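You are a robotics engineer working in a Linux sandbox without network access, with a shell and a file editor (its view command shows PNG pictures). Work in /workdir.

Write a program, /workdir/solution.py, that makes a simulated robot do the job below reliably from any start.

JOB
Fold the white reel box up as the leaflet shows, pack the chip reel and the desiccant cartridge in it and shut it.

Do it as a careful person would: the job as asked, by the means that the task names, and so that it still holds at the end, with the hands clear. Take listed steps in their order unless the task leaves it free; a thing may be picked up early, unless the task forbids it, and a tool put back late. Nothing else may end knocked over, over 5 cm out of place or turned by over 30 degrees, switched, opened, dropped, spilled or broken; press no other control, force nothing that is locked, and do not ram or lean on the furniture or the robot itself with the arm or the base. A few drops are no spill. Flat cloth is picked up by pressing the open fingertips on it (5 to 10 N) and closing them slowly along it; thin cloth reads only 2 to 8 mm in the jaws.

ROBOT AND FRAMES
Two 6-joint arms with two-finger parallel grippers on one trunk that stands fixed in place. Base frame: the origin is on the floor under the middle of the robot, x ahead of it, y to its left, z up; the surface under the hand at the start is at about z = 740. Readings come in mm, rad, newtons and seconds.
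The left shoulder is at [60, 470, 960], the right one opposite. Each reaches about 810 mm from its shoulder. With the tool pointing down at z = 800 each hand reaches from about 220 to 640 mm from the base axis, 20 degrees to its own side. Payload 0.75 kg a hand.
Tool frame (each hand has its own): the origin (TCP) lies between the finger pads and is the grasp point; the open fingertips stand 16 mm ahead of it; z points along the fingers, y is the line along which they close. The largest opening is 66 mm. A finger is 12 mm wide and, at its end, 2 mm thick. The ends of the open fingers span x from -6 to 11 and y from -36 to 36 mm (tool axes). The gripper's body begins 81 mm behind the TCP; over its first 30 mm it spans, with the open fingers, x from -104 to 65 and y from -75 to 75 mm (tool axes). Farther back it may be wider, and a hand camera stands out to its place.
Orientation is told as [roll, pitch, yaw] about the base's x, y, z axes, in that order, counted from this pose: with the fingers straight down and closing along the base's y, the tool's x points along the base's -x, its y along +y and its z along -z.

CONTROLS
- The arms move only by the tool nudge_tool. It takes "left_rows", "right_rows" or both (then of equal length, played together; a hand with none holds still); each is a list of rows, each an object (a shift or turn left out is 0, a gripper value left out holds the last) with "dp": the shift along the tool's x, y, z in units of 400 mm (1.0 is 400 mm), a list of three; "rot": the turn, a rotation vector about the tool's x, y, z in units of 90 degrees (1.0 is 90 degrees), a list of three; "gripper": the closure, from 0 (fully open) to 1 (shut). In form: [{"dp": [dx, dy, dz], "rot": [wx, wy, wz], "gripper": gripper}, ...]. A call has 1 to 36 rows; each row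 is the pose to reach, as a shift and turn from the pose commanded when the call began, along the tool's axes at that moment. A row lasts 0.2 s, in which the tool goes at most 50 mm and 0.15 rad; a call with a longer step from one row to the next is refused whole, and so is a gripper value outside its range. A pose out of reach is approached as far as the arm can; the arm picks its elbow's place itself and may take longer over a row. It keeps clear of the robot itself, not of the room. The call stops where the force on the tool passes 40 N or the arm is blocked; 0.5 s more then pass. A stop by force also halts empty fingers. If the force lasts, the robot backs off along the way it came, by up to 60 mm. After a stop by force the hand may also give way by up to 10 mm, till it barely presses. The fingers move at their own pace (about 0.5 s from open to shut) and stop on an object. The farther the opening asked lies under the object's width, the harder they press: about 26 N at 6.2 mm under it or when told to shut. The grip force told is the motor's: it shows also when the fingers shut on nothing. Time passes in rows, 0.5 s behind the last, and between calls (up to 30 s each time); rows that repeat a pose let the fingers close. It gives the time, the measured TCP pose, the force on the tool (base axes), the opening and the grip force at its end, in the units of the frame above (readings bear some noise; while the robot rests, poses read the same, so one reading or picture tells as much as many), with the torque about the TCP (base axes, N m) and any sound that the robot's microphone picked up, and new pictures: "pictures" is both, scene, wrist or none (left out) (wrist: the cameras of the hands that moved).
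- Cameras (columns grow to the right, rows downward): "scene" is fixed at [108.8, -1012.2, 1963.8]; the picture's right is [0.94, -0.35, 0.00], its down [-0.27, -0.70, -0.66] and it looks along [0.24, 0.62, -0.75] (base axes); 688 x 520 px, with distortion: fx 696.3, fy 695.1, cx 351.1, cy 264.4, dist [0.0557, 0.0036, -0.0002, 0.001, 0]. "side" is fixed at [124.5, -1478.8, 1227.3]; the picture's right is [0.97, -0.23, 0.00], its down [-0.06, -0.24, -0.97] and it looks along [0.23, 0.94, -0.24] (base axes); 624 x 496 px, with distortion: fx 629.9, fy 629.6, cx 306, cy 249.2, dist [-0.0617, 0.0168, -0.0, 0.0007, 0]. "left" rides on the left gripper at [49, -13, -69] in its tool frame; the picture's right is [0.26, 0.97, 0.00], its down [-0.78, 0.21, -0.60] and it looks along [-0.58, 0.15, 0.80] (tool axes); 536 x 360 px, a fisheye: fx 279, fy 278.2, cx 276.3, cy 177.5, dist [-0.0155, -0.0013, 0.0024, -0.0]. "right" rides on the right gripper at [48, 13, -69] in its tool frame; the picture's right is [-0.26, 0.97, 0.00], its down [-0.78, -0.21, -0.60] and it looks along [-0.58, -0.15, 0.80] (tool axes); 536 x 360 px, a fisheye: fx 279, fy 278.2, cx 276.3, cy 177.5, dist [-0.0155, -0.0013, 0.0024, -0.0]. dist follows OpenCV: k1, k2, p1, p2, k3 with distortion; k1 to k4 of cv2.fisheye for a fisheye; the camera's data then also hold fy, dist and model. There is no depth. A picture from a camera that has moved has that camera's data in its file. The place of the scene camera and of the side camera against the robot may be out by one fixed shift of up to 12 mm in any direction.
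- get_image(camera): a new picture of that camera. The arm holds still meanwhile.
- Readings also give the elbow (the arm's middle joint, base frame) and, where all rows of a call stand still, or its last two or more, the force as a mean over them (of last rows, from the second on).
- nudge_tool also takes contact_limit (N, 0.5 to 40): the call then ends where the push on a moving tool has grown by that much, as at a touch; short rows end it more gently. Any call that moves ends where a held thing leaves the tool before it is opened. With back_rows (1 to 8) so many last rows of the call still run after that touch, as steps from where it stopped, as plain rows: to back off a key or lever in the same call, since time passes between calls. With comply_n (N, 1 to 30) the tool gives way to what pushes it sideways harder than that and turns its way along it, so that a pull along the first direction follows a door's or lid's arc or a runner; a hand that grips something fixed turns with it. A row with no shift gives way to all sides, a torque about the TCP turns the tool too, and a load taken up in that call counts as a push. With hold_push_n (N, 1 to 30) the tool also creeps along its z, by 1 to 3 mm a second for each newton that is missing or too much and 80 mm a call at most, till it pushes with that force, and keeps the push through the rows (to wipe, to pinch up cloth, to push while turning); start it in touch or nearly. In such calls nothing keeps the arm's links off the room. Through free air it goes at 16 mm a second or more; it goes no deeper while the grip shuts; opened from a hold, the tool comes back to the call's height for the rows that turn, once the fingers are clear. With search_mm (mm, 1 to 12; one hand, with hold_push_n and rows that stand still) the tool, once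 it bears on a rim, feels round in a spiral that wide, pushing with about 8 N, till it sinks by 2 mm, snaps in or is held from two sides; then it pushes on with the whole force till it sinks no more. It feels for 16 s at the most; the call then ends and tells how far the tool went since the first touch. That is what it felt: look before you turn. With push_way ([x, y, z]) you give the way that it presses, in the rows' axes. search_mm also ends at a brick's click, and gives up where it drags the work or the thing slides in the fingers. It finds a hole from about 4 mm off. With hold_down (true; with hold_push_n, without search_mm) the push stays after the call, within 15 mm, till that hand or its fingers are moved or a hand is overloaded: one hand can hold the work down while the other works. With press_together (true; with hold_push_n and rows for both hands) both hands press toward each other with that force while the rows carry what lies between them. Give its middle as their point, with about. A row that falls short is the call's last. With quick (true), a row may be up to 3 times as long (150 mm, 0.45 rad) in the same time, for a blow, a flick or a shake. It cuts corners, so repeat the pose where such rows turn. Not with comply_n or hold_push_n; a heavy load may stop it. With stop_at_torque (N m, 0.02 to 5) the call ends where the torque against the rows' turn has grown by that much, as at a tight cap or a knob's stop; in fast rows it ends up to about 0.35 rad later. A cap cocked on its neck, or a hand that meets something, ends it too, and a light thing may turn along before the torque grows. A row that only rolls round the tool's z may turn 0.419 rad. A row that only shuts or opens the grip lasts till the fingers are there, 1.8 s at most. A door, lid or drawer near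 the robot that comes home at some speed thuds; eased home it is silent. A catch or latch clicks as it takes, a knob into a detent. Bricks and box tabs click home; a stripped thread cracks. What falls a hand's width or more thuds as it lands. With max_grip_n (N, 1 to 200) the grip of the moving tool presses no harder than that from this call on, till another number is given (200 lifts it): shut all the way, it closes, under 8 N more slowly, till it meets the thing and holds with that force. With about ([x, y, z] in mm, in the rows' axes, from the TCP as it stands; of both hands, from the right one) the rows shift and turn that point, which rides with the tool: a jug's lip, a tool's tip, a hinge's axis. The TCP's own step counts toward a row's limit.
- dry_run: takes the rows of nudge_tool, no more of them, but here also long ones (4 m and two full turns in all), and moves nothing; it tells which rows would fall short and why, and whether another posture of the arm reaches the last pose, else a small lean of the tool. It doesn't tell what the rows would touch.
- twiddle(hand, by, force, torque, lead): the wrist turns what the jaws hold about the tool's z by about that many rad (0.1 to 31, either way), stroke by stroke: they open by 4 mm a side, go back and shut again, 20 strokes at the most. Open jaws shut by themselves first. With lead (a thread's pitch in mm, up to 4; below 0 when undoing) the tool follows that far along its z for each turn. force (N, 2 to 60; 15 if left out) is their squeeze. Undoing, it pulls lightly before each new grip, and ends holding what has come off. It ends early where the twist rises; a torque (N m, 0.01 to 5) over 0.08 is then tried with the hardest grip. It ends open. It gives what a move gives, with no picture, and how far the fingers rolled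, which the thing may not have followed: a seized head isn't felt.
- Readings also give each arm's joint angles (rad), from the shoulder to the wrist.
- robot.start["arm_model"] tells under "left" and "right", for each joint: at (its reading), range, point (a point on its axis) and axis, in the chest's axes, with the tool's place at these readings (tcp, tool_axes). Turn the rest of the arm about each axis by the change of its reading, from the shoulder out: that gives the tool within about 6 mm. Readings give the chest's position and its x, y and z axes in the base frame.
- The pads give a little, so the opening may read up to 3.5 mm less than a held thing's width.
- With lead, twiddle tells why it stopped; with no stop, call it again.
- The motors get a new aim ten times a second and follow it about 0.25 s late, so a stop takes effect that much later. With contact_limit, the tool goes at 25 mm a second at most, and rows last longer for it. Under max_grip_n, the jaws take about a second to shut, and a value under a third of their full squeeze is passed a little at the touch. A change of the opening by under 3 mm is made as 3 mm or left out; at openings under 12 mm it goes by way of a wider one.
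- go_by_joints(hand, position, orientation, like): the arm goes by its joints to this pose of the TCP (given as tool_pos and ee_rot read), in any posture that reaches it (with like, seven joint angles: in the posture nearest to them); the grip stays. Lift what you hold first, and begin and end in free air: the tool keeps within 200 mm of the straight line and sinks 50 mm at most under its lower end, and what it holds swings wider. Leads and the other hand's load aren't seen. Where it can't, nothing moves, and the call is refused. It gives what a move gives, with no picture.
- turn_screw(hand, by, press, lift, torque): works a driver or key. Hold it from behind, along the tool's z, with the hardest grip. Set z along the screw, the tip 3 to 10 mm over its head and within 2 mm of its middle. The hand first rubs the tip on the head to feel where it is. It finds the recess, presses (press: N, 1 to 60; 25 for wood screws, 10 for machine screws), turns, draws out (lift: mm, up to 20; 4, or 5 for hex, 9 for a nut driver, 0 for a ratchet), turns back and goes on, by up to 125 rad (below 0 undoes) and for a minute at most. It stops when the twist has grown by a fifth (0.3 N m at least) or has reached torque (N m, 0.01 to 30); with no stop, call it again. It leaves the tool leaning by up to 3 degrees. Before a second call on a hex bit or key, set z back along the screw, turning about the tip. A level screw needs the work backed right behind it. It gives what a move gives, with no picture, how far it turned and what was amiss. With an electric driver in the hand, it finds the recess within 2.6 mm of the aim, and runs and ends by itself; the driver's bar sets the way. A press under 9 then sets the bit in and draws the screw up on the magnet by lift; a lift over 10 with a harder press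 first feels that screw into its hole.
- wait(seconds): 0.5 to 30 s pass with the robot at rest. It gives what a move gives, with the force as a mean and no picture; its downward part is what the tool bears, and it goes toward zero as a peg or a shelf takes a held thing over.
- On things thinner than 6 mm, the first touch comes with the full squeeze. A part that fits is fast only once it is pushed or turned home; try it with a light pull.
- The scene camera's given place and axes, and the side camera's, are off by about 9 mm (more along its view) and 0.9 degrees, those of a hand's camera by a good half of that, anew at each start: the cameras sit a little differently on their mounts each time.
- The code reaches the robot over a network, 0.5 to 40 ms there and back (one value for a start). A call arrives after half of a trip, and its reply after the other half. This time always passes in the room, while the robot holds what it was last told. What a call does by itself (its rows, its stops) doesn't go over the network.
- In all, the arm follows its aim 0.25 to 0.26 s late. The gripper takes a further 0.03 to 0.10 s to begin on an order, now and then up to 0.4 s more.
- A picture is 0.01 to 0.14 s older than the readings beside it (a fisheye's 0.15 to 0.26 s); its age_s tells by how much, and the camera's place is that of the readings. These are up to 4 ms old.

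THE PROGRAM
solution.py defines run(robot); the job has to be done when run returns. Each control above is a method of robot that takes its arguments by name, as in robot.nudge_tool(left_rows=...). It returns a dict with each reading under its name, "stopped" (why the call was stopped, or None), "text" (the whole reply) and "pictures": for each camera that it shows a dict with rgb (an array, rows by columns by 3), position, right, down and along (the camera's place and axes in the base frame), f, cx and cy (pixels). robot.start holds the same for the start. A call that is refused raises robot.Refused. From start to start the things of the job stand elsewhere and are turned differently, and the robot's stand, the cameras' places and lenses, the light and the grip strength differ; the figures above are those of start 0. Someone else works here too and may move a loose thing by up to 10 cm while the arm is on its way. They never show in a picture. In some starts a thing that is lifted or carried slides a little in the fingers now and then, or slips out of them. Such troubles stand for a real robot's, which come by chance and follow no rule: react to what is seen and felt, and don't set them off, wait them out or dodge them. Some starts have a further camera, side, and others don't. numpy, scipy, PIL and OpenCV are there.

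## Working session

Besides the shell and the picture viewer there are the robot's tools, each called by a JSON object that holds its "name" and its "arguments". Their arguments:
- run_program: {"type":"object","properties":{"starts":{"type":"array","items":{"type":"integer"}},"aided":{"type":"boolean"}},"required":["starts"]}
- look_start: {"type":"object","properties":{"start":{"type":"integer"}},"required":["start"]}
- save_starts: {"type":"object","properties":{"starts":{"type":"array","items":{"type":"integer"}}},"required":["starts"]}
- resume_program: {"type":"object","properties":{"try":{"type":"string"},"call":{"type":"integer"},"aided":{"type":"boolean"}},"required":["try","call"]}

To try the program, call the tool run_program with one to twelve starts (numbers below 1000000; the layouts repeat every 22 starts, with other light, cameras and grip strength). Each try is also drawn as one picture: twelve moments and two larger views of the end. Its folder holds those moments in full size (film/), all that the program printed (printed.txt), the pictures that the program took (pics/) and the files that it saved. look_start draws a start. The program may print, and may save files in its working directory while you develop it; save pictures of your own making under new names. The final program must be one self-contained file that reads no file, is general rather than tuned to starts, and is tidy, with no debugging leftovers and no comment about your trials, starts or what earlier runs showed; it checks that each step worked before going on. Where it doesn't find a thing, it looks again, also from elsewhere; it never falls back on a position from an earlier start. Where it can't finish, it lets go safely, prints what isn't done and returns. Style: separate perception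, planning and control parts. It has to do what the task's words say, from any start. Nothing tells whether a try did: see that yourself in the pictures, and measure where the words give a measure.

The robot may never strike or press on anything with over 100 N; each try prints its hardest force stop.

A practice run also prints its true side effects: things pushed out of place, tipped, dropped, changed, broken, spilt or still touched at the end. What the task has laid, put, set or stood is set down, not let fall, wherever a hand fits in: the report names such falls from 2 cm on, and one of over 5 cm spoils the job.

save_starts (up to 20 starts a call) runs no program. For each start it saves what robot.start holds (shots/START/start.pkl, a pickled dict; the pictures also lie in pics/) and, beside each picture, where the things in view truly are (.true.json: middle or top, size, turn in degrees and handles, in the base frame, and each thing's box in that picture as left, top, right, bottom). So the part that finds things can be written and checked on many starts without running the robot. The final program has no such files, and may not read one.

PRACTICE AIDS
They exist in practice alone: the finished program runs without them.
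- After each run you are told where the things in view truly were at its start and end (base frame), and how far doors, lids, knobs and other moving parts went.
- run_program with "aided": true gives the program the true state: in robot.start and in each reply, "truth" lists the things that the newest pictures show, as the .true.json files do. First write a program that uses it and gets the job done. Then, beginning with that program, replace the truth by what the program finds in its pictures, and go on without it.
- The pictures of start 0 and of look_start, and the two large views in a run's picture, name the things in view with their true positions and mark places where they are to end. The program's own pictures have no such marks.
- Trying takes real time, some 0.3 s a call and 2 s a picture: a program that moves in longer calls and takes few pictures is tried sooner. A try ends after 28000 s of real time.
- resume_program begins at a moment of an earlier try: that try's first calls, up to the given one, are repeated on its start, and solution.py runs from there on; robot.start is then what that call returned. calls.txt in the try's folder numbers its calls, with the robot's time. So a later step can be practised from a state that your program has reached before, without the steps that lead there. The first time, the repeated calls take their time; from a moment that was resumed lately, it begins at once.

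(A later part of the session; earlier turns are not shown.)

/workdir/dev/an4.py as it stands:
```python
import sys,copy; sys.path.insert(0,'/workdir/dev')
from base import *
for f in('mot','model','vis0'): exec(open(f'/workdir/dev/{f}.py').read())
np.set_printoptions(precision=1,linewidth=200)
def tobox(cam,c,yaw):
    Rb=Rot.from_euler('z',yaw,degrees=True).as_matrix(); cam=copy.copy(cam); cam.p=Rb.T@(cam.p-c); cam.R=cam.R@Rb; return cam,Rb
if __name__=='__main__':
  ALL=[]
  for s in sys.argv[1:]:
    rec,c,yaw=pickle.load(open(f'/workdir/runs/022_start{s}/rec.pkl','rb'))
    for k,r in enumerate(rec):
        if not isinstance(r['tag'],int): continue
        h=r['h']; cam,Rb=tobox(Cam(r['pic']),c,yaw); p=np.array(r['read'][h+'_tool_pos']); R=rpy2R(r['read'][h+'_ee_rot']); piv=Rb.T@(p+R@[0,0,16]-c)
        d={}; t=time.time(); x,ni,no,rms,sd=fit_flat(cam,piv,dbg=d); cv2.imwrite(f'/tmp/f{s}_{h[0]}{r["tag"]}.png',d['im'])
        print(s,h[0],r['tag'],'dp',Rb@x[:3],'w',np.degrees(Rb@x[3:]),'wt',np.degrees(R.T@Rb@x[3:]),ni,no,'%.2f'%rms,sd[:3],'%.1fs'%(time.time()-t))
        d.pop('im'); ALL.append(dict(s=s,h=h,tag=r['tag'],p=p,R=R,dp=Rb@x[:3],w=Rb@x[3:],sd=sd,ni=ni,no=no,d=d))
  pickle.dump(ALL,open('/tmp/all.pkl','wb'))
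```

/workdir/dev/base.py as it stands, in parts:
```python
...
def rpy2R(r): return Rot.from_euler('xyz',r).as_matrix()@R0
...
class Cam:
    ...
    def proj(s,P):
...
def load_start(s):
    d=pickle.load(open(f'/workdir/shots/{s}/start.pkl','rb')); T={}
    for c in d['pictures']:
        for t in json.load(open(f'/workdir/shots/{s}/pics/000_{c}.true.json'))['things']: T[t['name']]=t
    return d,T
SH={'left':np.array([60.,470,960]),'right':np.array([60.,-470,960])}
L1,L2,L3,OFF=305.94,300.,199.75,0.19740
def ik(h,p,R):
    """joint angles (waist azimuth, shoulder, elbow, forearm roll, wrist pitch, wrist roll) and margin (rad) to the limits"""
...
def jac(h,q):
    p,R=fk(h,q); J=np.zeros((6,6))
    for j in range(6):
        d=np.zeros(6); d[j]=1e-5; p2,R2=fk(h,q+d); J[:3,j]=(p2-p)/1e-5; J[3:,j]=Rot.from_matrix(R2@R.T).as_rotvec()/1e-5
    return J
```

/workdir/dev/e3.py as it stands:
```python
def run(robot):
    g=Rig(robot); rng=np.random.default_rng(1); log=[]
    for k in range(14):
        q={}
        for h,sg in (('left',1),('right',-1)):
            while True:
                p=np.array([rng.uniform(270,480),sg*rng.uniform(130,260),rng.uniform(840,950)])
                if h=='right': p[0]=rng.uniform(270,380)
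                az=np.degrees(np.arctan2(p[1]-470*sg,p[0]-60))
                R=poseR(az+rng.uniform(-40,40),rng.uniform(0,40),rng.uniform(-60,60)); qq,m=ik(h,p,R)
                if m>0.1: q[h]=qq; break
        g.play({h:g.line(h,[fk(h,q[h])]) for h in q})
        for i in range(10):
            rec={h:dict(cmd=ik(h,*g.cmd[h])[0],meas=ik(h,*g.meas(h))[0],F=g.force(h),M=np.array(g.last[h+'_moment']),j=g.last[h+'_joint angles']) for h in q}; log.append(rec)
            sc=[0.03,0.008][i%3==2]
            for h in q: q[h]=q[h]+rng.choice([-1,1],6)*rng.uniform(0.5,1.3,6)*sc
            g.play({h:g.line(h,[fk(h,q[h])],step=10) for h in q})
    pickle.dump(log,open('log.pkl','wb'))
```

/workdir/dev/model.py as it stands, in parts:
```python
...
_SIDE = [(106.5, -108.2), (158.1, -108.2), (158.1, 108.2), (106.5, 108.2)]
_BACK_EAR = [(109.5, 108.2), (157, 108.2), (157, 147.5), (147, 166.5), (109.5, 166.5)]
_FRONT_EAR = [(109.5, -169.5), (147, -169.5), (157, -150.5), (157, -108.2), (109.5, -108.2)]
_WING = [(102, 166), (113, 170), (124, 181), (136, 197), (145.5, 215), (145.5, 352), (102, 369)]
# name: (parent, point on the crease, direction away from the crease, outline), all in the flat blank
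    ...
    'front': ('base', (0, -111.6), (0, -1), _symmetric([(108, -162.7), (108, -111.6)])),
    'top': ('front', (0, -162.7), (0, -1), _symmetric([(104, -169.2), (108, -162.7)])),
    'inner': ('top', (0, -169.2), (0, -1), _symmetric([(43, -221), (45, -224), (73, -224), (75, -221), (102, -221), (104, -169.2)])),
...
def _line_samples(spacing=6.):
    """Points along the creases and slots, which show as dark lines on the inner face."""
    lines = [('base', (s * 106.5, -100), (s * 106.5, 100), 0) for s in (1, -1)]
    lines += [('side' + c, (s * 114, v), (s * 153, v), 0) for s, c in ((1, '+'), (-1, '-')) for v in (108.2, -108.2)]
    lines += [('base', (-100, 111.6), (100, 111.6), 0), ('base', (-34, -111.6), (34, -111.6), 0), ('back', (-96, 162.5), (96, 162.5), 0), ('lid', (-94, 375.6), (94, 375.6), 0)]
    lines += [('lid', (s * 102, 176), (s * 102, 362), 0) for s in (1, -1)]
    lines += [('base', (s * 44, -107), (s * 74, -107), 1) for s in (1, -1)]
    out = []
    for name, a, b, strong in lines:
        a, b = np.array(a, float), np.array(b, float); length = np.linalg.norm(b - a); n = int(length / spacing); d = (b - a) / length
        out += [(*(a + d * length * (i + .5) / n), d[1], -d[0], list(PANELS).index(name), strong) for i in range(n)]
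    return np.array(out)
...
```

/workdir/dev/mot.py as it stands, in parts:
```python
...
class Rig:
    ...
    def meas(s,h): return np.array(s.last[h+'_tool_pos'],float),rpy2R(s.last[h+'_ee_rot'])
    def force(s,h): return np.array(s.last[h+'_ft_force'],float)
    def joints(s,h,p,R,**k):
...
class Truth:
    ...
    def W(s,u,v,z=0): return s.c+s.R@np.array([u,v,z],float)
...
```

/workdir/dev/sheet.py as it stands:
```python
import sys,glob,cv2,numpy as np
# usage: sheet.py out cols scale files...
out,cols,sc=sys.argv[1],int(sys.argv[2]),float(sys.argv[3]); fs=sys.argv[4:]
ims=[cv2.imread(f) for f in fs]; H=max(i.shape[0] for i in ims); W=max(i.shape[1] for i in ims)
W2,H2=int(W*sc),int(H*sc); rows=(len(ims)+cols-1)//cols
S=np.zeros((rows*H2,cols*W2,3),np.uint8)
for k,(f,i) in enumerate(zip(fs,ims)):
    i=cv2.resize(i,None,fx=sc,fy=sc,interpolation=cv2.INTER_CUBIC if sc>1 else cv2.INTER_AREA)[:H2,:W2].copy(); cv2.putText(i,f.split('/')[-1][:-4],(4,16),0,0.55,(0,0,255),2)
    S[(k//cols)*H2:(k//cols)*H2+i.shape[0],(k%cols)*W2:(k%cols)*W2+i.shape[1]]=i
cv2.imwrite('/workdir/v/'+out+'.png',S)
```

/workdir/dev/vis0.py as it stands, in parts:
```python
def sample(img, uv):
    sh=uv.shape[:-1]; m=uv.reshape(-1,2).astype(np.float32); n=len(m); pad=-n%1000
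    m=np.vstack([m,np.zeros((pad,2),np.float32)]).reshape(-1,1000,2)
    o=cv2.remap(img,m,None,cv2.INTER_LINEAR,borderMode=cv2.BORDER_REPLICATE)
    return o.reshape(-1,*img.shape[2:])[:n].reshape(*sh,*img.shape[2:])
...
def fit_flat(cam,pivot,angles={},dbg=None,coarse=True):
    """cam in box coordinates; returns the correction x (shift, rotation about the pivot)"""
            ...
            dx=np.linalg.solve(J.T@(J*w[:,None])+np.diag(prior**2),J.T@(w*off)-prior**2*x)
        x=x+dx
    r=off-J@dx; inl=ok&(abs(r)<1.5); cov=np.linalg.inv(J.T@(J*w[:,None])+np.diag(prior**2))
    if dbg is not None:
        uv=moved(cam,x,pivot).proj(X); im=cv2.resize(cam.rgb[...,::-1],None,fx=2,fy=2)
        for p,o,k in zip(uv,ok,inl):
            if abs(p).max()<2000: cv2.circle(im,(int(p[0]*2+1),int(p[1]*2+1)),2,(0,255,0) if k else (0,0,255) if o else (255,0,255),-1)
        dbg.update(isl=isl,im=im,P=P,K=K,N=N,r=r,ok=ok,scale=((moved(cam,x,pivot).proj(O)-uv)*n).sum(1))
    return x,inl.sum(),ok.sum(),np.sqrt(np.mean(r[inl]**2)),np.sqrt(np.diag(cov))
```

View /workdir/start0/pics/000_scene.png

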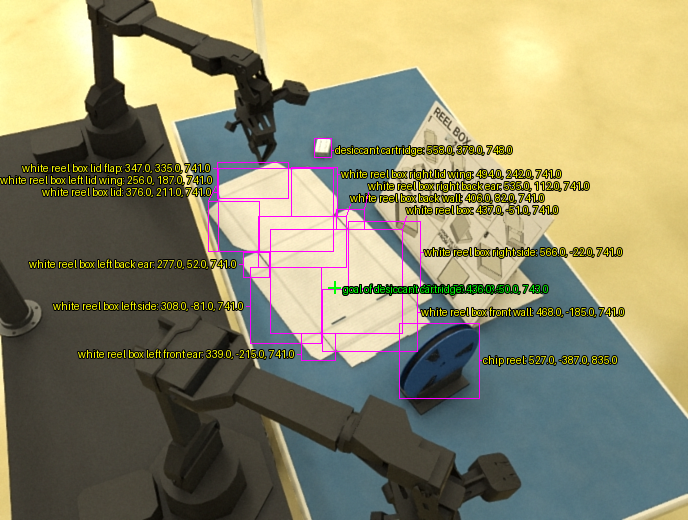

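```bash
cd /workdir && python3 - <<'E'
import re
s=open('dev/model.py').read()
s=s.replace("_BACK_EAR = [(109.5, 108.2), (157, 108.2), (157, 147.5), (147, 166.5), (109.5, 166.5)]","_BACK_EAR = [(109.5, 108.2), (156.3, 108.2), (156.3, 147.5), (146.3, 166.5), (109.5, 166.5)]")
s=s.replace("_FRONT_EAR = [(109.5, -169.5), (147, -169.5), (157, -150.5), (157, -108.2), (109.5, -108.2)]","_FRONT_EAR = [(109.5, -169.5), (146.3, -169.5), (156.3, -150.5), (156.3, -108.2), (109.5, -108.2)]")
s=s.replace("(s * 44, -107), (s * 74, -107)","(s * 44, -105.7), (s * 74, -105.7)")
s=s.replace("[(104, -169.2), (108, -162.7)]","[(104.3, -169.2), (104.3, -162.7)]").replace("(102, 166), (113, 170), (124, 181)","(102, 167), (113, 171.5), (124, 181.5)")
open('dev/model.py','w').write(s)
E
python3 dev/an4.py 21 6 19 | awk 'NR%6==1' | cut -c1-150; python3 dev/sheet.py a 2 1 shots/4/pics/000_side.png shots/0/pics/000_side.png 2>&1 | tail -1; ls shots/*/pics/000_side.png | wc -l; ls runs/022_start21/pics | head -60 | tr '\n' ' '
```

```text
21 l 0 dp [ 6.2 -2.8  4.6] w [ 1.8 -2.2  0.5] wt [ 2.   2.2 -0. ] 189 191 0.42 [1.5 1.  0.7] 0.2s
21 l 6 dp [-4.2 -7.2  1.3] w [ 2.3 -0.9 -0.1] wt [ 0.7 -2.4  0.4] 155 161 0.54 [0.5 0.5 0.7] 0.2s
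21 r 0 dp [-1.3 -8.9 14.4] w [0.2 1.1 0.9] wt [ 0.3 -1.2 -0.7] 297 297 0.32 [1.4 0.7 0.6] 0.2s
21 r 6 dp [ 7.6 -3.4 19.9] w [ 0.8 -1.1  0.3] wt [-0.8  0.9 -0.7] 135 139 0.45 [0.6 0.7 1. ] 0.2s
6 l 0 dp [-3.3  0.8  5.5] w [-0.8  0.4  2.3] wt [-0.6 -0.  -2.4] 203 204 0.35 [2.  1.3 1.2] 0.2s
6 l 6 dp [0.9 3.8 0.8] w [-0.4  0.8  2.1] wt [ 0.2  0.5 -2.3] 154 157 0.57 [0.4 0.4 0.7] 0.2s
6 r 0 dp [-3.   7.5  1.6] w [ 2.2  0.5 -2.6] wt [ 1.8 -0.3  2.9] 338 339 0.27 [1.3 0.6 0.4] 0.2s
6 r 6 dp [-3.9 -1.2  2.9] w [ 1.6  0.4 -2.8] wt [-0.6  1.6  2.8] 162 171 0.43 [0.5 0.7 0.9] 0.2s
19 l 0 dp [ 5.8  3.2 11.8] w [ 0.3  0.6 -0.1] wt [ 0.3 -0.5  0.1] 191 193 0.41 [2.2 1.6 1.4] 0.2s
19 l 6 dp [-2.3 -4.7 12.6] w [ 0.5  1.1 -1. ] wt [-1.3 -0.6  0.5] 173 175 0.51 [0.6 0.6 0.8] 0.2s
19 r 0 dp [1.3 2.5 8.5] w [-1.9 -2.5  0.6] wt [-2.   2.2 -1.1] 296 297 0.31 [1.4 0.6 0.5] 0.2s
19 r 6 dp [-3.7  0.9  5.3] w [-2.8 -1.6  1.2] wt [-0.7 -2.9 -1.7] 136 144 0.42 [0.6 0.8 0.9] 0.2s
40
000_left.json 000_left.png 000_right.json 000_right.png 000_scene.json 000_scene.png 000_side.json 000_side.png 007_left.json 007_left.png 011_left.json 011_left.png 014_left.json 014_left.png 016_left.json 016_left.png 018_left.json 018_left.png 023_left.json 023_left.png 027_left.json 027_left.png 032_left.json 032_left.png 037_left.json 037_left.png 041_left.json 041_left.png 046_left.json 046_left.png 051_left.json 051_left.png 056_left.json 056_left.png 060_left.json 060_left.png 065_left.json 065_left.png 072_right.json 072_right.png 077_right.json 077_right.png 079_right.json 079_right.png 081_right.json 081_right.png 084_right.json 084_right.png 088_right.json 088_right.png 093_right.json 093_right.png 098_right.json 098_right.png 102_right.json 102_right.png 107_right.json 107_right.png 112_right.json 112_right.png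 
```

View /workdir/v/a.png

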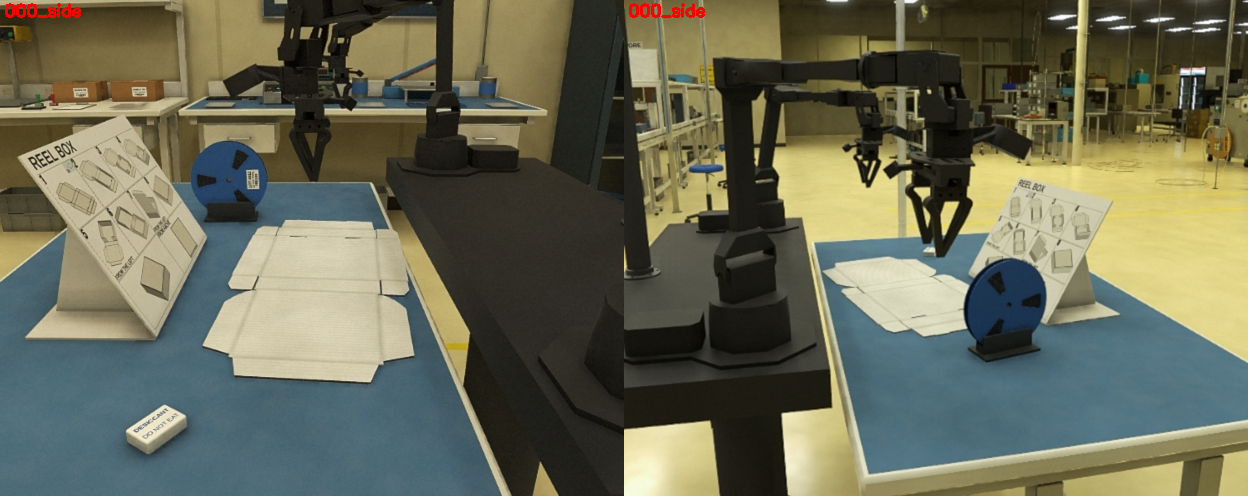

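```bash
cd /workdir && python3 - <<'E'
import sys; sys.path.insert(0,'dev')
from base import *
import pickle
fs=[]
for s in (21,6):
    rec,c,yaw=pickle.load(open(f'runs/022_start{s}/rec.pkl','rb'))
    for r in rec:
        if r['tag'] in (1,'g0.5','g1') and (r['h']=='left' or s==21 and r['tag']==1) and not(s==6 and r['tag']!=1):
            f=f'/tmp/{s}{r["h"][0]}{r["tag"]}.png'; cv2.imwrite(f,r['pic']['rgb'][...,::-1]); fs.append(f)
        if str(r['tag']).startswith('body') and r['cam']=='left': cv2.imwrite(f'/tmp/{r["tag"]}.png',r['pic']['rgb'][...,::-1])
print(' '.join(fs))
E
python3 dev/sheet.py a 3 1 /tmp/21l1.png /tmp/21lg0.5.png /tmp/21lg1.png /tmp/21r1.png /tmp/6l1.png /tmp/body0.png /tmp/body1.png /tmp/body3.png /tmp/body4.png; cp v/a.png v/b.png; python3 dev/sheet.py a 2 1 shots/4/pics/000_side.png shots/0/pics/000_side.png
```

```text
/tmp/21l1.png /tmp/21lg0.5.png /tmp/21lg1.png /tmp/21r1.png /tmp/6l1.png
```

View /workdir/v/b.png

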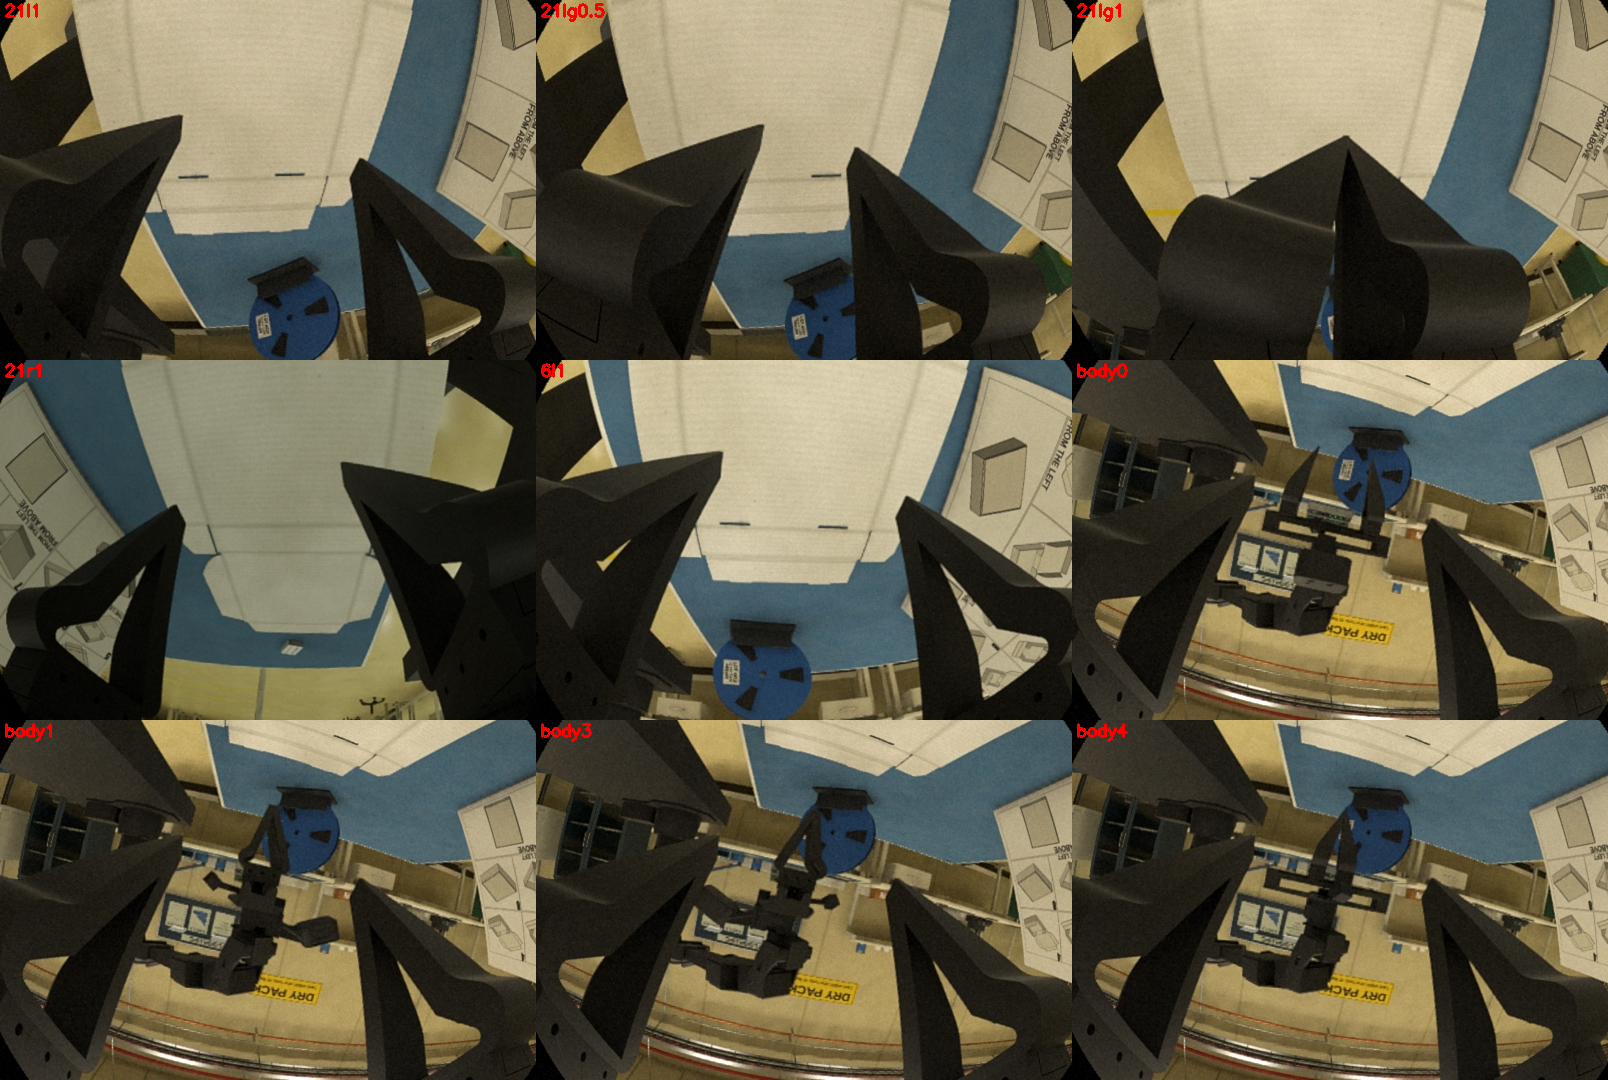

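```bash
cd /workdir && cat > dev/an6.py <<'E'
import sys; sys.path.insert(0,'/workdir/dev')
from base import *
np.set_printoptions(precision=1,suppress=True,linewidth=200)
ims=[]
for s in range(0,8):
    d,T=load_start(s)
    for h in('left','right'):
        c=Cam(d['pictures'][h]); p=np.array(d[h+'_tool_pos']); R=rpy2R(d[h+'_ee_rot']); w=d[h+'_gripper_width']
        print(s,h,R.T@(c.p-p),np.round((c.R@R)[2],3),c.f,c.c,c.rgb.shape,w)
        for sg in(-1,1):
            P=np.array([[-3.5,sg*w/2,16],[8.5,sg*w/2,16],[8.5,sg*(w/2+2),16],[-3.5,sg*(w/2+2),16]])
            uv=c.proj(p+P@R.T); m=uv.mean(0).astype(int); im=cv2.resize(np.ascontiguousarray(c.rgb[m[1]-40:m[1]+40,m[0]-40:m[0]+40,::-1]),None,fx=2.5,fy=2.5,interpolation=cv2.INTER_CUBIC)
            cv2.polylines(im,[((uv-m+40.5)*2.5).astype(np.int32)],True,(0,0,255),1); ims.append(im)
cv2.imwrite('/workdir/v/a.png',np.vstack([np.hstack(ims[i:i+8]) for i in range(0,32,8)]))
E
python3 dev/an6.py
```

```text
0 left [ 47.5 -12.4 -69.2] [-0.6  0.2  0.8] [279.  278.2] [276.3 177.5] (360, 536, 3) 65.9
0 right [ 48.5  13.  -69.3] [-0.6 -0.2  0.8] [279.  278.2] [276.3 177.5] (360, 536, 3) 65.9
1 left [ 46.6 -12.3 -69.8] [-0.6  0.2  0.8] [279.  278.2] [276.3 177.5] (360, 536, 3) 66.0
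1 right [ 48.1  13.1 -69.6] [-0.6 -0.2  0.8] [279.  278.2] [276.3 177.5] (360, 536, 3) 66.0
2 left [ 46.9 -12.6 -69.5] [-0.6  0.2  0.8] [279.  278.2] [276.3 177.5] (360, 536, 3) 66.0
2 right [ 48.1  12.9 -69.3] [-0.6 -0.2  0.8] [279.  278.2] [276.3 177.5] (360, 536, 3) 66.0
3 left [ 46.6 -12.3 -69.6] [-0.6  0.2  0.8] [279.  278.2] [276.3 177.5] (360, 536, 3) 66.1
3 right [ 48.3  12.7 -69.4] [-0.6 -0.2  0.8] [279.  278.2] [276.3 177.5] (360, 536, 3) 66.1
4 left [ 46.9 -12.4 -69.4] [-0.6  0.2  0.8] [279.  278.2] [276.3 177.5] (360, 536, 3) 66.1
4 right [ 48.2  13.  -69.7] [-0.6 -0.2  0.8] [279.  278.2] [276.3 177.5] (360, 536, 3) 66.1
5 left [ 46.9 -12.5 -69.7] [-0.6  0.2  0.8] [279.  278.2] [276.3 177.5] (360, 536, 3) 66.1
5 right [ 48.1  13.  -69.2] [-0.6 -0.2  0.8] [279.  278.2] [276.3 177.5] (360, 536, 3) 66.1
6 left [ 47.  -12.5 -69.5] [-0.6  0.2  0.8] [279.  278.2] [276.3 177.5] (360, 536, 3) 66.0
6 right [ 47.9  12.8 -69.5] [-0.6 -0.2  0.8] [279.  278.2] [276.3 177.5] (360, 536, 3) 66.0
7 left [ 46.8 -12.3 -69.8] [-0.6  0.2  0.8] [279.  278.2] [276.3 177.5] (360, 536, 3) 65.9
7 right [ 48.3  12.8 -69.8] [-0.6 -0.2  0.8] [279.  278.2] [276.3 177.5] (360, 536, 3) 65.9
```

View /workdir/v/a.png

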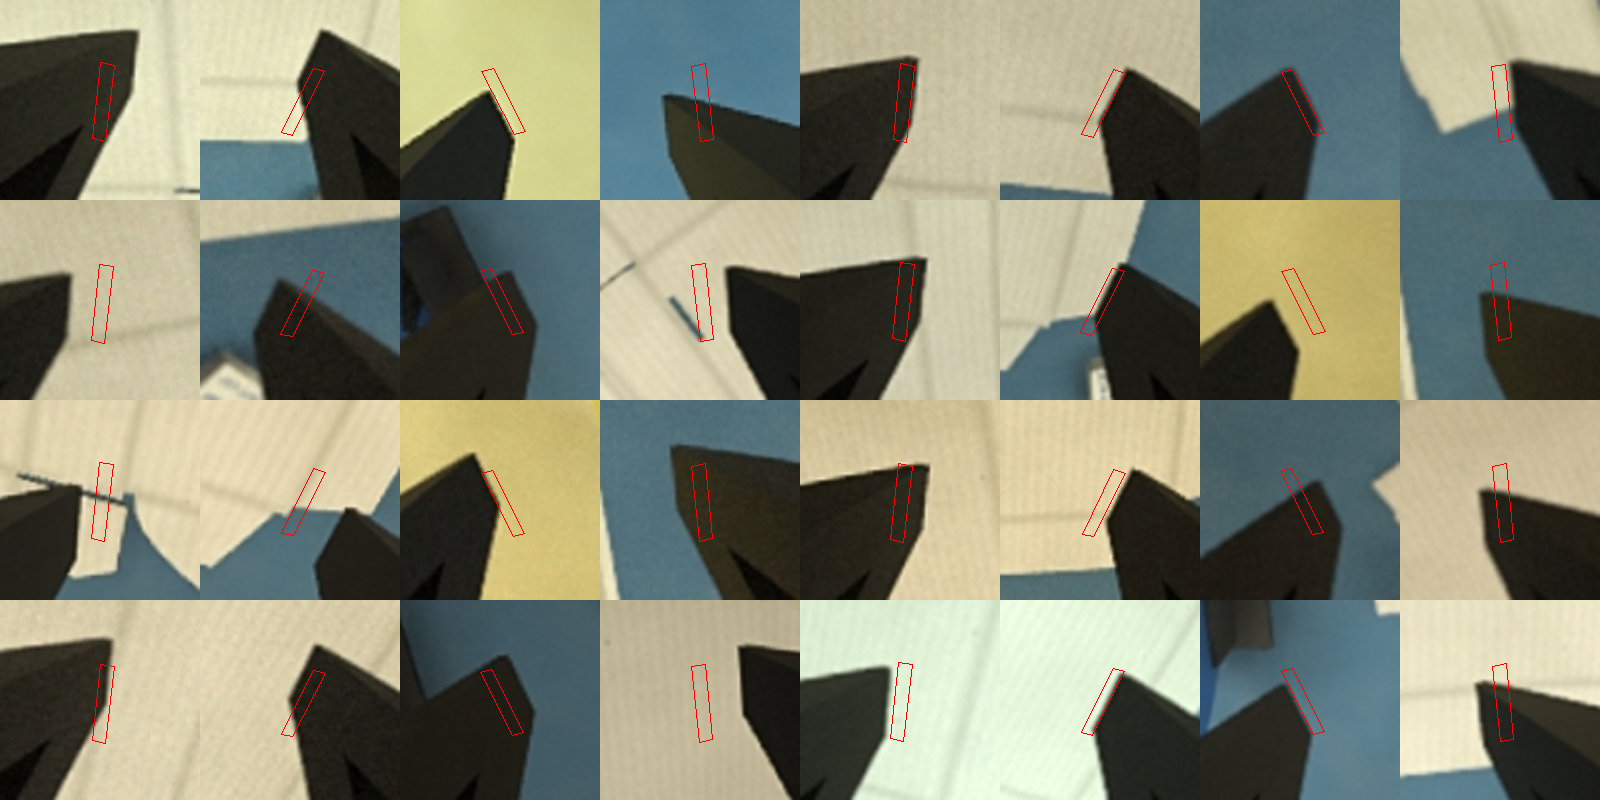

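```bash
cd /workdir && cat > dev/an7.py <<'E'
import sys,copy; sys.path.insert(0,'/workdir/dev')
from base import *
exec(open('/workdir/dev/model.py').read()); exec(open('/workdir/dev/vis0.py').read())
from scipy.optimize import least_squares
np.set_printoptions(precision=2,suppress=True,linewidth=200)
def outline(G,w,near):
    xa,xb,xc,yc,d1x,d1y,d2x,d2y=G; P=[];T=[];O=[]
    for sg in(-1,1):
        A=np.array([xa,0,16.]);B=np.array([xb,0,16.]);C=np.array([xc,yc,-24.]); D=np.array([d1x,d1y,-14.]) if sg==near else np.array([d2x,d2y,-14.])
        m=(A+B+C+D)/4
        for a,b,ts in((A,B,np.linspace(.2,.8,6)),(B,C,np.linspace(.06,1,10)),(A,D,np.linspace(.08,1,10))):
            for t in ts:
                f=lambda v:(v+[0,w/2,0])*[1,sg,1]
                P.append(f(a+(b-a)*t)); T.append(f(a+(b-a)*(t+.02))); O.append(f(m))
    return np.array(P),np.array(T),np.array(O)
def mounted(c,x):
    c2=copy.copy(c); c2.p=c.p+x[:3]; c2.R=c.R@cv2.Rodrigues(x[3:6])[0].T; return c2
def geom(c,P,T,O):
    uv=c.proj(P); t=c.proj(T)-uv; n=np.c_[t[:,1],-t[:,0]]; n/=np.linalg.norm(n,axis=1,keepdims=True); n*=np.sign(((uv-c.proj(O))*n).sum(1))[:,None]; return uv,n
data=[]
for s in range(40):
    d,T=load_start(s)
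    for h in('left','right'):
        c=Cam(d['pictures'][h]); p=np.array(d[h+'_tool_pos']); R=rpy2R(d[h+'_ee_rot']); c.p=R.T@(c.p-p); c.R=c.R@R
        data.append(dict(c=c,w=d[h+'_gripper_width'],near=-1 if h=='left' else 1,x=np.zeros(6),L=cv2.GaussianBlur(c.rgb.astype(np.float32).max(2),(0,0),.6),h=h))
G=np.array([-2.5,7,19,0,-11,10,-11,10.]); sd=np.array([3,3,3,.006,.006,.006])
for rng in(26,14,8,4,3,3):
    for D in data:
        uv,n=geom(mounted(D['c'],D['x']),*outline(G,D['w'],D['near'])); s=np.arange(-rng-1,rng+1.1,.5)
        pr=sample(D['L'],uv[:,None]+n[:,None]*s[:,None]); d=pr[:,4:]-pr[:,:-4]; d[np.minimum.accumulate(pr[:,::-1],1)[:,::-1][:,4:]<0]=0; d[pr[:,:-4]>(70 if rng>8 else 255)]=0
        j=np.clip(d.argmax(1),1,d.shape[1]-2); i=np.arange(len(j)); a,b,e=d[i,j-1],d[i,j],d[i,j+1]
        D['tg']=uv+n*(s[j+2]+.5*np.clip(.5*(a-e)/np.minimum(a-2*b+e,-1e-6),-1,1))[:,None]; D['ok']=b>18
    def res(D,x,G):
        uv,n=geom(mounted(D['c'],x),*outline(G,D['w'],D['near'])); return ((D['tg']-uv)*n).sum(1)*D['ok']
    for it in range(2):
        H=np.zeros((8,8)); g=np.zeros(8); keep=[]
        for D in data:
            r=res(D,D['x'],G); w=2/(1+(r/max(rng/3,1))**2)
            Jx=np.stack([(r-res(D,D['x']+e,G))/e.sum() for e in np.diag(sd*.01)],1); Jg=np.stack([(r-res(D,D['x'],G+e))/.01 for e in np.eye(8)*.01],1)
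            A=np.linalg.inv(Jx.T@(Jx*w[:,None])+np.diag(sd**-2)); B=Jx.T@(Jg*w[:,None]); b=Jx.T@(w*r)-D['x']/sd**2
            H+=Jg.T@(Jg*w[:,None])-B.T@A@B; g+=Jg.T@(w*r)-B.T@A@b; keep.append((A,B,b))
        dG=np.linalg.solve(H+np.eye(8)*.3,g); G=G+dG
        for D,(A,B,b) in zip(data,keep): D['x']=D['x']+A@(b-B@dG)
    r=np.concatenate([res(D,D['x'],G)[D['ok']] for D in data]); print(rng,G,np.median(abs(r)),(abs(r)<1).mean())
for h in('left','right'):
    X=np.array([D['x'] for D in data if D['h']==h])*[1,1,1,57.3,57.3,57.3]; print(h,X.mean(0),X.std(0),np.percentile(np.linalg.norm(X[:,:3],axis=1),[10,50,90]))
print(np.sqrt(np.diag(A))*[1,1,1,57.3,57.3,57.3]); print(np.median([res(D,D['x'],G) for D in data if D['h']=='left'],0))
ims=[]
for D in data[:6]:
    im=np.ascontiguousarray(D['c'].rgb[...,::-1]); uv,n=geom(mounted(D['c'],D['x']),*outline(G,D['w'],D['near']))
    for p in uv: cv2.circle(im,(int(p[0]+.5),int(p[1]+.5)),1,(0,0,255),-1)
    ims.append(im[80:300])
cv2.imwrite('/workdir/v/a.png',np.vstack([np.hstack(ims[i:i+2]) for i in range(0,6,2)]))
E
time python3 dev/an7.py
```

```text
26 [ -0.39  10.16  22.77   1.36 -32.16  10.71 -21.28  12.56] 0.8588006769273466 0.5578455619675735
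14 [ -1.62   8.54  18.52  10.65 -13.22   2.78  -6.98  -0.84] 0.2248825114863804 0.936053744712615
8 [ -1.69   8.7   16.73  17.19 -11.12   2.33  -9.86   1.28] 0.13100721108380517 0.9674577930022021
4 [ -1.7    8.72  16.66  17.61 -11.34   2.41 -11.23   2.2 ] 0.10706489833345509 0.9853300733496333
3 [ -1.71   8.72  16.66  17.62 -11.35   2.42 -11.4    2.31] 0.10446729201242774 0.9911764705882353
3 [ -1.71   8.73  16.67  17.62 -11.4    2.44 -11.48   2.37] 0.10171861703117951 0.9931439764936337
left [ 0.09  0.86  0.99  0.02 -0.01 -0.12] [5.08 3.21 4.51 0.24 0.26 0.31] [ 2.81  6.07 11.23]
right [-0.09  0.31  0.05 -0.08  0.02  0.09] [3.95 3.42 6.09 0.21 0.22 0.26] [ 3.11  5.6  11.8 ]
[0.22 0.53 0.23 0.22 0.19 0.19]
[ 0.06  0.04 -0.01 -0.07 -0.11 -0.08  0.11  0.18  0.15  0.13  0.04  0.03  0.03 -0.02 -0.09 -0.06  0.03  0.03  0.02  0.04  0.01  0.03  0.08  0.04  0.03 -0.04 -0.01 -0.01 -0.04 -0.03 -0.02 -0.04 -0.31
 -0.09 -0.04 -0.03 -0.    0.01  0.03  0.04  0.04  0.1  -0.03 -0.03  0.    0.02  0.01  0.01 -0.01  0.05  0.03  0.02]
real	0m12.596s
user	0m11.678s
sys	0m0.345s
```

View /workdir/v/a.png

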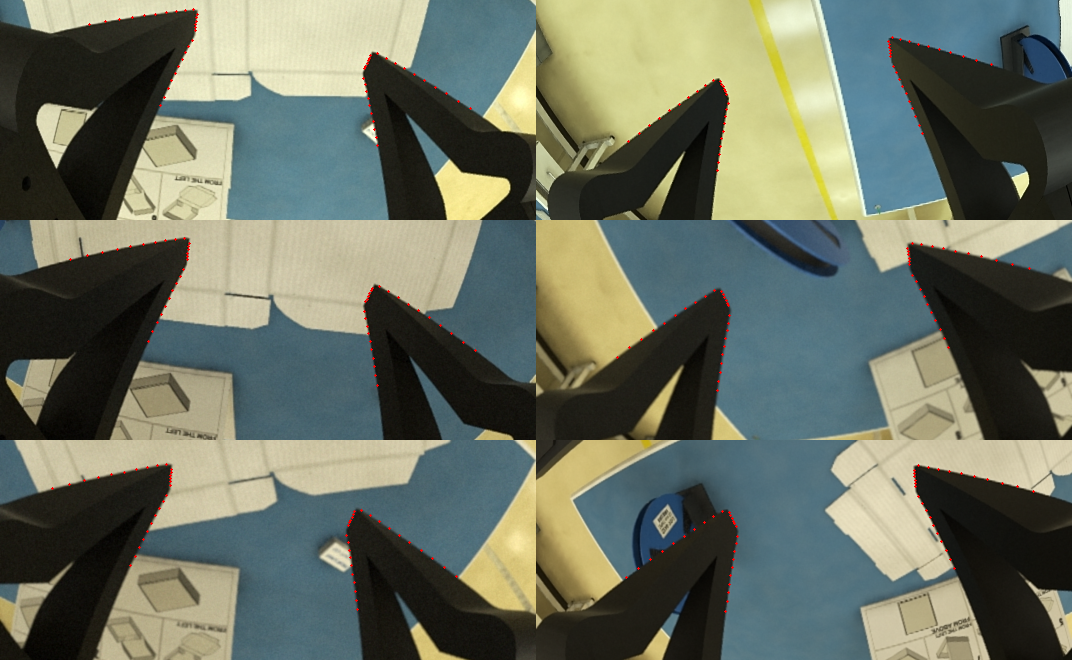

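```bash
cd /workdir && cat > dev/an8.py <<'E'
import sys,copy; sys.path.insert(0,'/workdir/dev')
from base import *
for f in('mot','model','vis0'): exec(open(f'/workdir/dev/{f}.py').read())
np.set_printoptions(precision=1,linewidth=200,suppress=True)
src=open('/workdir/dev/an7.py').read(); exec(src[src.index('def outline'):src.index('data=[]')])
G=np.array([-1.71,8.73,16.67,17.62,-11.44,2.4,-11.44,2.4]); sd=np.array([4,4,4,.006,.006,.006])
def mount(c,w):
    L=cv2.GaussianBlur(c.rgb.astype(np.float32).max(2),(0,0),.6); x=np.zeros(6); o=outline(G,w,1)
    for rng in(26,14,8,4,3):
        uv,n=geom(mounted(c,x),*o); s=np.arange(-rng-1,rng+1.1,.5)
        pr=sample(L,uv[:,None]+n[:,None]*s[:,None]); d=pr[:,4:]-pr[:,:-4]; d[pr[:,:-4]>(70 if rng>8 else 255)]=0
        j=np.clip(d.argmax(1),1,d.shape[1]-2); i=np.arange(len(j)); a,b,e=d[i,j-1],d[i,j],d[i,j+1]
        tg=uv+n*(s[j+2]+.5*np.clip(.5*(a-e)/np.minimum(a-2*b+e,-1e-6),-1,1))[:,None]; ok=b>18
        res=lambda x:((tg-mounted(c,x).proj(o[0]))*n).sum(1)*ok
        for it in range(3):
            r=res(x); W=2/(1+(r/max(rng/3,1))**2); J=np.stack([(r-res(x+e))/e.sum() for e in np.diag(sd*.01)],1)
            x=x+np.linalg.solve(J.T@(J*W[:,None])+np.diag(sd**-2),J.T@(W*r)-x/sd**2)
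    return x
src=open('/workdir/dev/vis0.py').read().replace('np.sqrt(np.diag(cov))','cov'); exec(src)
A=[]
for s in(21,6,19):
    rec,c,yaw=pickle.load(open(f'/workdir/runs/022_start{s}/rec.pkl','rb')); Rb=Rot.from_euler('z',yaw,degrees=True).as_matrix()
    for h in('left','right'):
        rs=[r for r in rec if r['h']==h and isinstance(r['tag'],int)]; cs=[]
        for r in rs:
            cam=Cam(r['pic']); p=np.array(r['read'][h+'_tool_pos']); R=rpy2R(r['read'][h+'_ee_rot']); cam.p=R.T@(cam.p-p); cam.R=cam.R@R; cs.append((cam,p,R))
        ms=np.array([mount(cam,r['read'][h+'_gripper_width']) for (cam,p,R),r in zip(cs,rs)]); 
        ab=np.array([np.r_[cam.p+m[:3],np.degrees(Rot.from_matrix(mounted(cam,m).R.T@cs[0][0].R).as_rotvec())] for (cam,p,R),m in zip(cs,ms)])
        print(s,h,np.median(ms,0)[:3],'sd of fitted',np.round(ab.std(0),2).tolist(),'sd of told',np.round(np.std([c_[0].p for c_ in cs],0),2).tolist())
        M=mounted(cs[0][0],np.zeros(6)); M.p=np.median(ab,0)[:3]; M.R=cs[0][0].R@Rot.from_rotvec(np.radians(np.median(ab,0)[3:])).as_matrix().T
        for (cam,p,R),r in zip(cs,rs):
            cam.p=Rb.T@(p+R@M.p-c); cam.R=M.R@R.T@Rb; piv=Rb.T@(p+R@[0,0,16]-c)
            x,ni,no,rms,cov=fit_flat(cam,piv); B=np.kron(np.eye(2),Rb)
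            A.append(dict(s=s,h=h,p=p,R=R,x=B@x,cov=B@cov@B.T,q=np.array(r['read'][h+'_joint angles']),tag=r['tag'],F=r['read'][h+'_ft_force'],camp=M.p))
pickle.dump(A,open('/tmp/A.pkl','wb'))
E
python3 dev/an8.py
cat > dev/an9.py <<'E'
import sys; sys.path.insert(0,'/workdir/dev')
from base import *
np.set_printoptions(precision=1,linewidth=200,suppress=True)
A=pickle.load(open('/tmp/A.pkl','rb'))
def sk(v): return np.array([[0,-v[2],v[1]],[v[2],0,-v[0]],[-v[1],v[0],0]])
def feats(a,use):
    h=a['h']; q=ik(h,a['p'],a['R'])[0]; J=jac(h,q); tip=a['R'][:,2]*16; J[:3]+=np.cross(J[3:].T,tip).T; R=a['R']; cols=[];sd=[]
    def add(M,s): cols.append(M); sd.extend([s]*M.shape[1])
    if 'j' in use: add(J,.035)
    if 'b' in use: add(np.eye(6)[:,:3],3)
    if 'B' in use: add(np.vstack([-sk(a['p']+tip-SH[h]),np.eye(3)])[:,:2],.01)
    if 'm' in use: add(np.vstack([R,np.zeros((3,3))]),.7); add(np.vstack([np.zeros((3,3)),R]),.006)
    if 'T' in use: add(np.vstack([R,np.zeros((3,3))]),3)
    s1,s2=np.sin(q[1]+OFF),np.sin(q[1]+q[2])
    if 'f' in use: add(np.stack([J[:,1]*(.7*s1+.3*s2),J[:,2]*s2,J[:,4]*(np.cross(R[:,2],[0,0,-1])@J[3:,4])],1),.02)
    if 'g' in use: add(J*q,.01)
    if 'l' in use:
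        F1=Rot.from_euler('ZY',[q[0],q[1]+OFF]).as_matrix()[:,2]; F2=Rot.from_euler('ZY',[q[0],q[1]+q[2]]).as_matrix()[:,2]; add(np.vstack([np.stack([F1,F2,R[:,2]],1),np.zeros((3,3))]),2)
    return np.hstack(cols),np.array(sd)
N=np.diag(np.array([.7,.7,.7,.004,.004,.004])**2)
for use in sys.argv[1:]:
    E=[]
    for s in(21,6,19):
        for h in('left','right'):
            S=[a for a in A if a['s']==s and a['h']==h]; F=[feats(a,use) for a in S]; W=[np.linalg.inv(a['cov']+N) for a in S]
            Hs=[f[0].T@w@f[0] for f,w in zip(F,W)]; gs=[f[0].T@w@a['x'] for f,w,a in zip(F,W,S)]; H=sum(Hs)+np.diag(F[0][1]**-2); g=sum(gs)
            th=np.linalg.solve(H,g); e=np.array([a['x']-f[0]@np.linalg.solve(H-Hi,g-gi) for a,f,Hi,gi in zip(S,F,Hs,gs)]); E.append(e)
            if use==sys.argv[-1]: print(s,h[0],np.where(F[0][1]<.1,np.degrees(th),th),e[:,:3].std(0))
    print(use,'LOO rms',np.round(np.sqrt((np.vstack(E)**2).mean(0))*[1,1,1,57.3,57.3,57.3],2).tolist())
E
python3 dev/an9.py j jm jbm jBm jmf jbBm jmg jml jmT jbBmfgl jbmf
```

```text
21 left [ 5.3  1.6 -0.8] sd of fitted [0.04, 0.08, 0.07, 0.03, 0.03, 0.04] sd of told [0.2, 0.12, 0.13]
21 right [ 0.9  6.5 -8.8] sd of fitted [0.04, 0.07, 0.06, 0.03, 0.02, 0.03] sd of told [0.1, 0.15, 0.15]
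6 left [-3.1  1.2 -1.3] sd of fitted [0.05, 0.11, 0.06, 0.06, 0.04, 0.03] sd of told [0.09, 0.12, 0.12]
6 right [-4.  -5.2  4.3] sd of fitted [0.05, 0.15, 0.06, 0.07, 0.04, 0.05] sd of told [0.16, 0.18, 0.15]
19 left [ 6.9  2.4 -4. ] sd of fitted [0.06, 0.09, 0.06, 0.04, 0.04, 0.04] sd of told [0.14, 0.1, 0.1]
19 right [ 0.2 -0.5 -4. ] sd of fitted [0.06, 0.05, 0.06, 0.02, 0.03, 0.03] sd of told [0.1, 0.17, 0.11]
j LOO rms [1.02, 1.18, 1.73, 0.3, 0.33, 0.22]
jm LOO rms [1.09, 1.1, 1.67, 0.3, 0.33, 0.22]
jbm LOO rms [0.83, 0.88, 1.58, 0.24, 0.24, 0.24]
jBm LOO rms [1.12, 1.11, 1.62, 0.27, 0.28, 0.2]
jmf LOO rms [1.07, 1.11, 1.74, 0.35, 0.3, 0.21]
jbBm LOO rms [0.81, 0.8, 1.48, 0.22, 0.18, 0.23]
jmg LOO rms [1.13, 1.06, 1.74, 0.31, 0.28, 0.25]
jml LOO rms [1.03, 1.01, 1.65, 0.26, 0.27, 0.23]
jmT LOO rms [1.22, 1.0, 1.63, 0.29, 0.33, 0.22]
jbBmfgl LOO rms [0.86, 0.88, 1.57, 0.24, 0.18, 0.23]
21 l [-1.1 -0.3  0.3  3.2 -0.7 -1.9  0.1 -2.2  2.3  0.3  0.1 -0.  -0.  -0.1 -0.1  0.1  0.   0.3] [1.3 0.6 1.4]
21 r [-0.5 -0.6  0.2  1.4 -0.3 -1.7 -1.9 -0.3  5.1  0.2  0.2 -0.5 -0.2 -0.  -0.   0.4 -0.  -0.3] [0.5 1.  1.1]
6 l [ 0.2 -1.1  1.2 -0.5 -0.2 -2.1  1.6  0.5  1.  -0.4 -0.1 -0.2  0.1  0.1 -0.1  0.8 -0.7  0.4] [0.7 0.7 1.4]
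6 r [-0.8 -0.9  0.7  1.7 -0.9  1.5 -3.9  0.9  2.8 -0.  -0.1 -0.3  0.2  0.   0.   0.7 -0.5  0.1] [0.3 0.9 1.4]
19 l [-0.2  0.8 -0.2  0.   1.6  0.1  3.3  2.   4.   0.4 -0.1 -0.3  0.  -0.   0.  -0.7 -0.7 -0.2] [0.9 1.  2.6]
19 r [ 0.8  0.   0.6 -3.2 -0.8  1.1 -2.2  3.9  4.5  0.  -0.  -0.6 -0.   0.   0.  -0.  -0.5  0.6] [0.7 0.7 1.8]
jbmf LOO rms [0.83, 0.85, 1.71, 0.26, 0.23, 0.22]
```

```bash
cd /workdir
python3 - <<'E'
import sys; sys.path.insert(0,'dev')
from base import *
d,T=load_start(4)
for k,v in T.items():
    if 'white' not in k or k in('white reel box','white reel box lid'): print(k,{a:b for a,b in v.items() if a not in('box','name')})
rec,c,yaw=pickle.load(open('runs/022_start21/rec.pkl','rb'))
print([(r['tag'],r['read']['left_gripper_width']) for r in rec[:6]])
for s in range(22):
    d,T=load_start(s); f=lambda n:next(v for k,v in T.items() if n(k))
    o=[]
    for n in(lambda k:k=='white reel box',lambda k:'chip' in k,lambda k:'desic' in k,lambda k:'leaflet' in k):
        try: t=f(n); o.append('%4d %4d %4d'%(*t['centre'][:2],t['yaw']))
        except StopIteration: o.append(' '*14)
    print('%2d'%s,' | '.join(o))
E
```

```text
white reel box {'centre': [366.0, -94.0, 741.0], 'size': [213.0, 223.0, 3.0], 'yaw': -5.0, 'tilt': 0, 'foot_top_z': [740.0, 743.0]}
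chip reel {'centre': [580.0, -347.0, 835.0], 'size': [178.0, 178.0, 18.0], 'yaw': 1.0, 'tilt': 90, 'foot_top_z': [744.0, 926.0]}
desiccant cartridge {'centre': [557.0, 426.0, 748.0], 'size': [56.0, 36.0, 17.0], 'yaw': -124.0, 'tilt': 0, 'foot_top_z': [740.0, 757.0]}
white reel box lid {'centre': [390.0, 174.0, 741.0], 'moves': 'turns', 'axis': [1.0, -0.09, 0.0], 'pivot': [380.0, 68.0, 741.0], 'now': 0.0, 'shut_open': [90.0, 0.0]}
box leaflet {'centre': [707.0, 17.0, 873.0], 'size': [420.0, 193.0, 265.0], 'yaw': -90.0, 'tilt': 0, 'foot_top_z': [740.0, 1005.0]}
[(0, 66.0), (1, 66.0), ('g0.5', 33.0), ('g1', 0.0), ('g0', 65.8), (2, 65.8)]
 0  437  -51   13 |  527 -387   13 |  558  379   62 |               
 1  397 -148   12 |  391 -429   30 |  569  283 -124 |               
 2  436  159   26 |  405 -290    1 |  554  492 -111 |               
 3  465 -149   11 |  525 -423   -7 |  531  311   30 |               
 4  366  -94   -5 |  580 -347    1 |  557  426 -124 |  707   17  -90
 5  474  -44   18 |  617 -295   28 |  329  446 -167 |               
 6  459  -12   -5 |  393 -392  -12 |  471  480  122 |               
 7  426 -142   -9 |  424 -453  -19 |  624  326  -29 |               
 8  475   -7   14 |  599 -306   37 |  382  498  -19 |               
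 9  416 -117   10 |  535 -374   15 |  532  332   69 |  729    8  -98
10  459  -57   27 |  416 -447  -31 |  516  396  -98 |               
11  442   88   -2 |  514 -313   13 |  329  555  -88 |               
12  364    3   21 |  539 -321   21 |  492  321 -155 |               
13  427  291  146 |  529 -282  -10 |  467  600 -151 |               
14  421 -126   24 |  582 -443   31 |  267  421   91 |               
15  472  -77   16 |  573 -429  -14 |  469  442  -86 |               
16  474 -109   36 |  688 -412  -32 |  380  383 -174 |               
17  413   61  -21 |  626 -257   32 |  373  518  145 |               
18  375  -74   16 |  496 -401  -27 |  462  386 -176 |               
19  406  -68    6 |  649 -297  -12 |  415  452  -67 |               
20  391 -140    5 |  471 -445    2 |  455  370 -123 |               
21  413   59   -3 |  475 -314   34 |  449  547   65 |  778  120  -81
```

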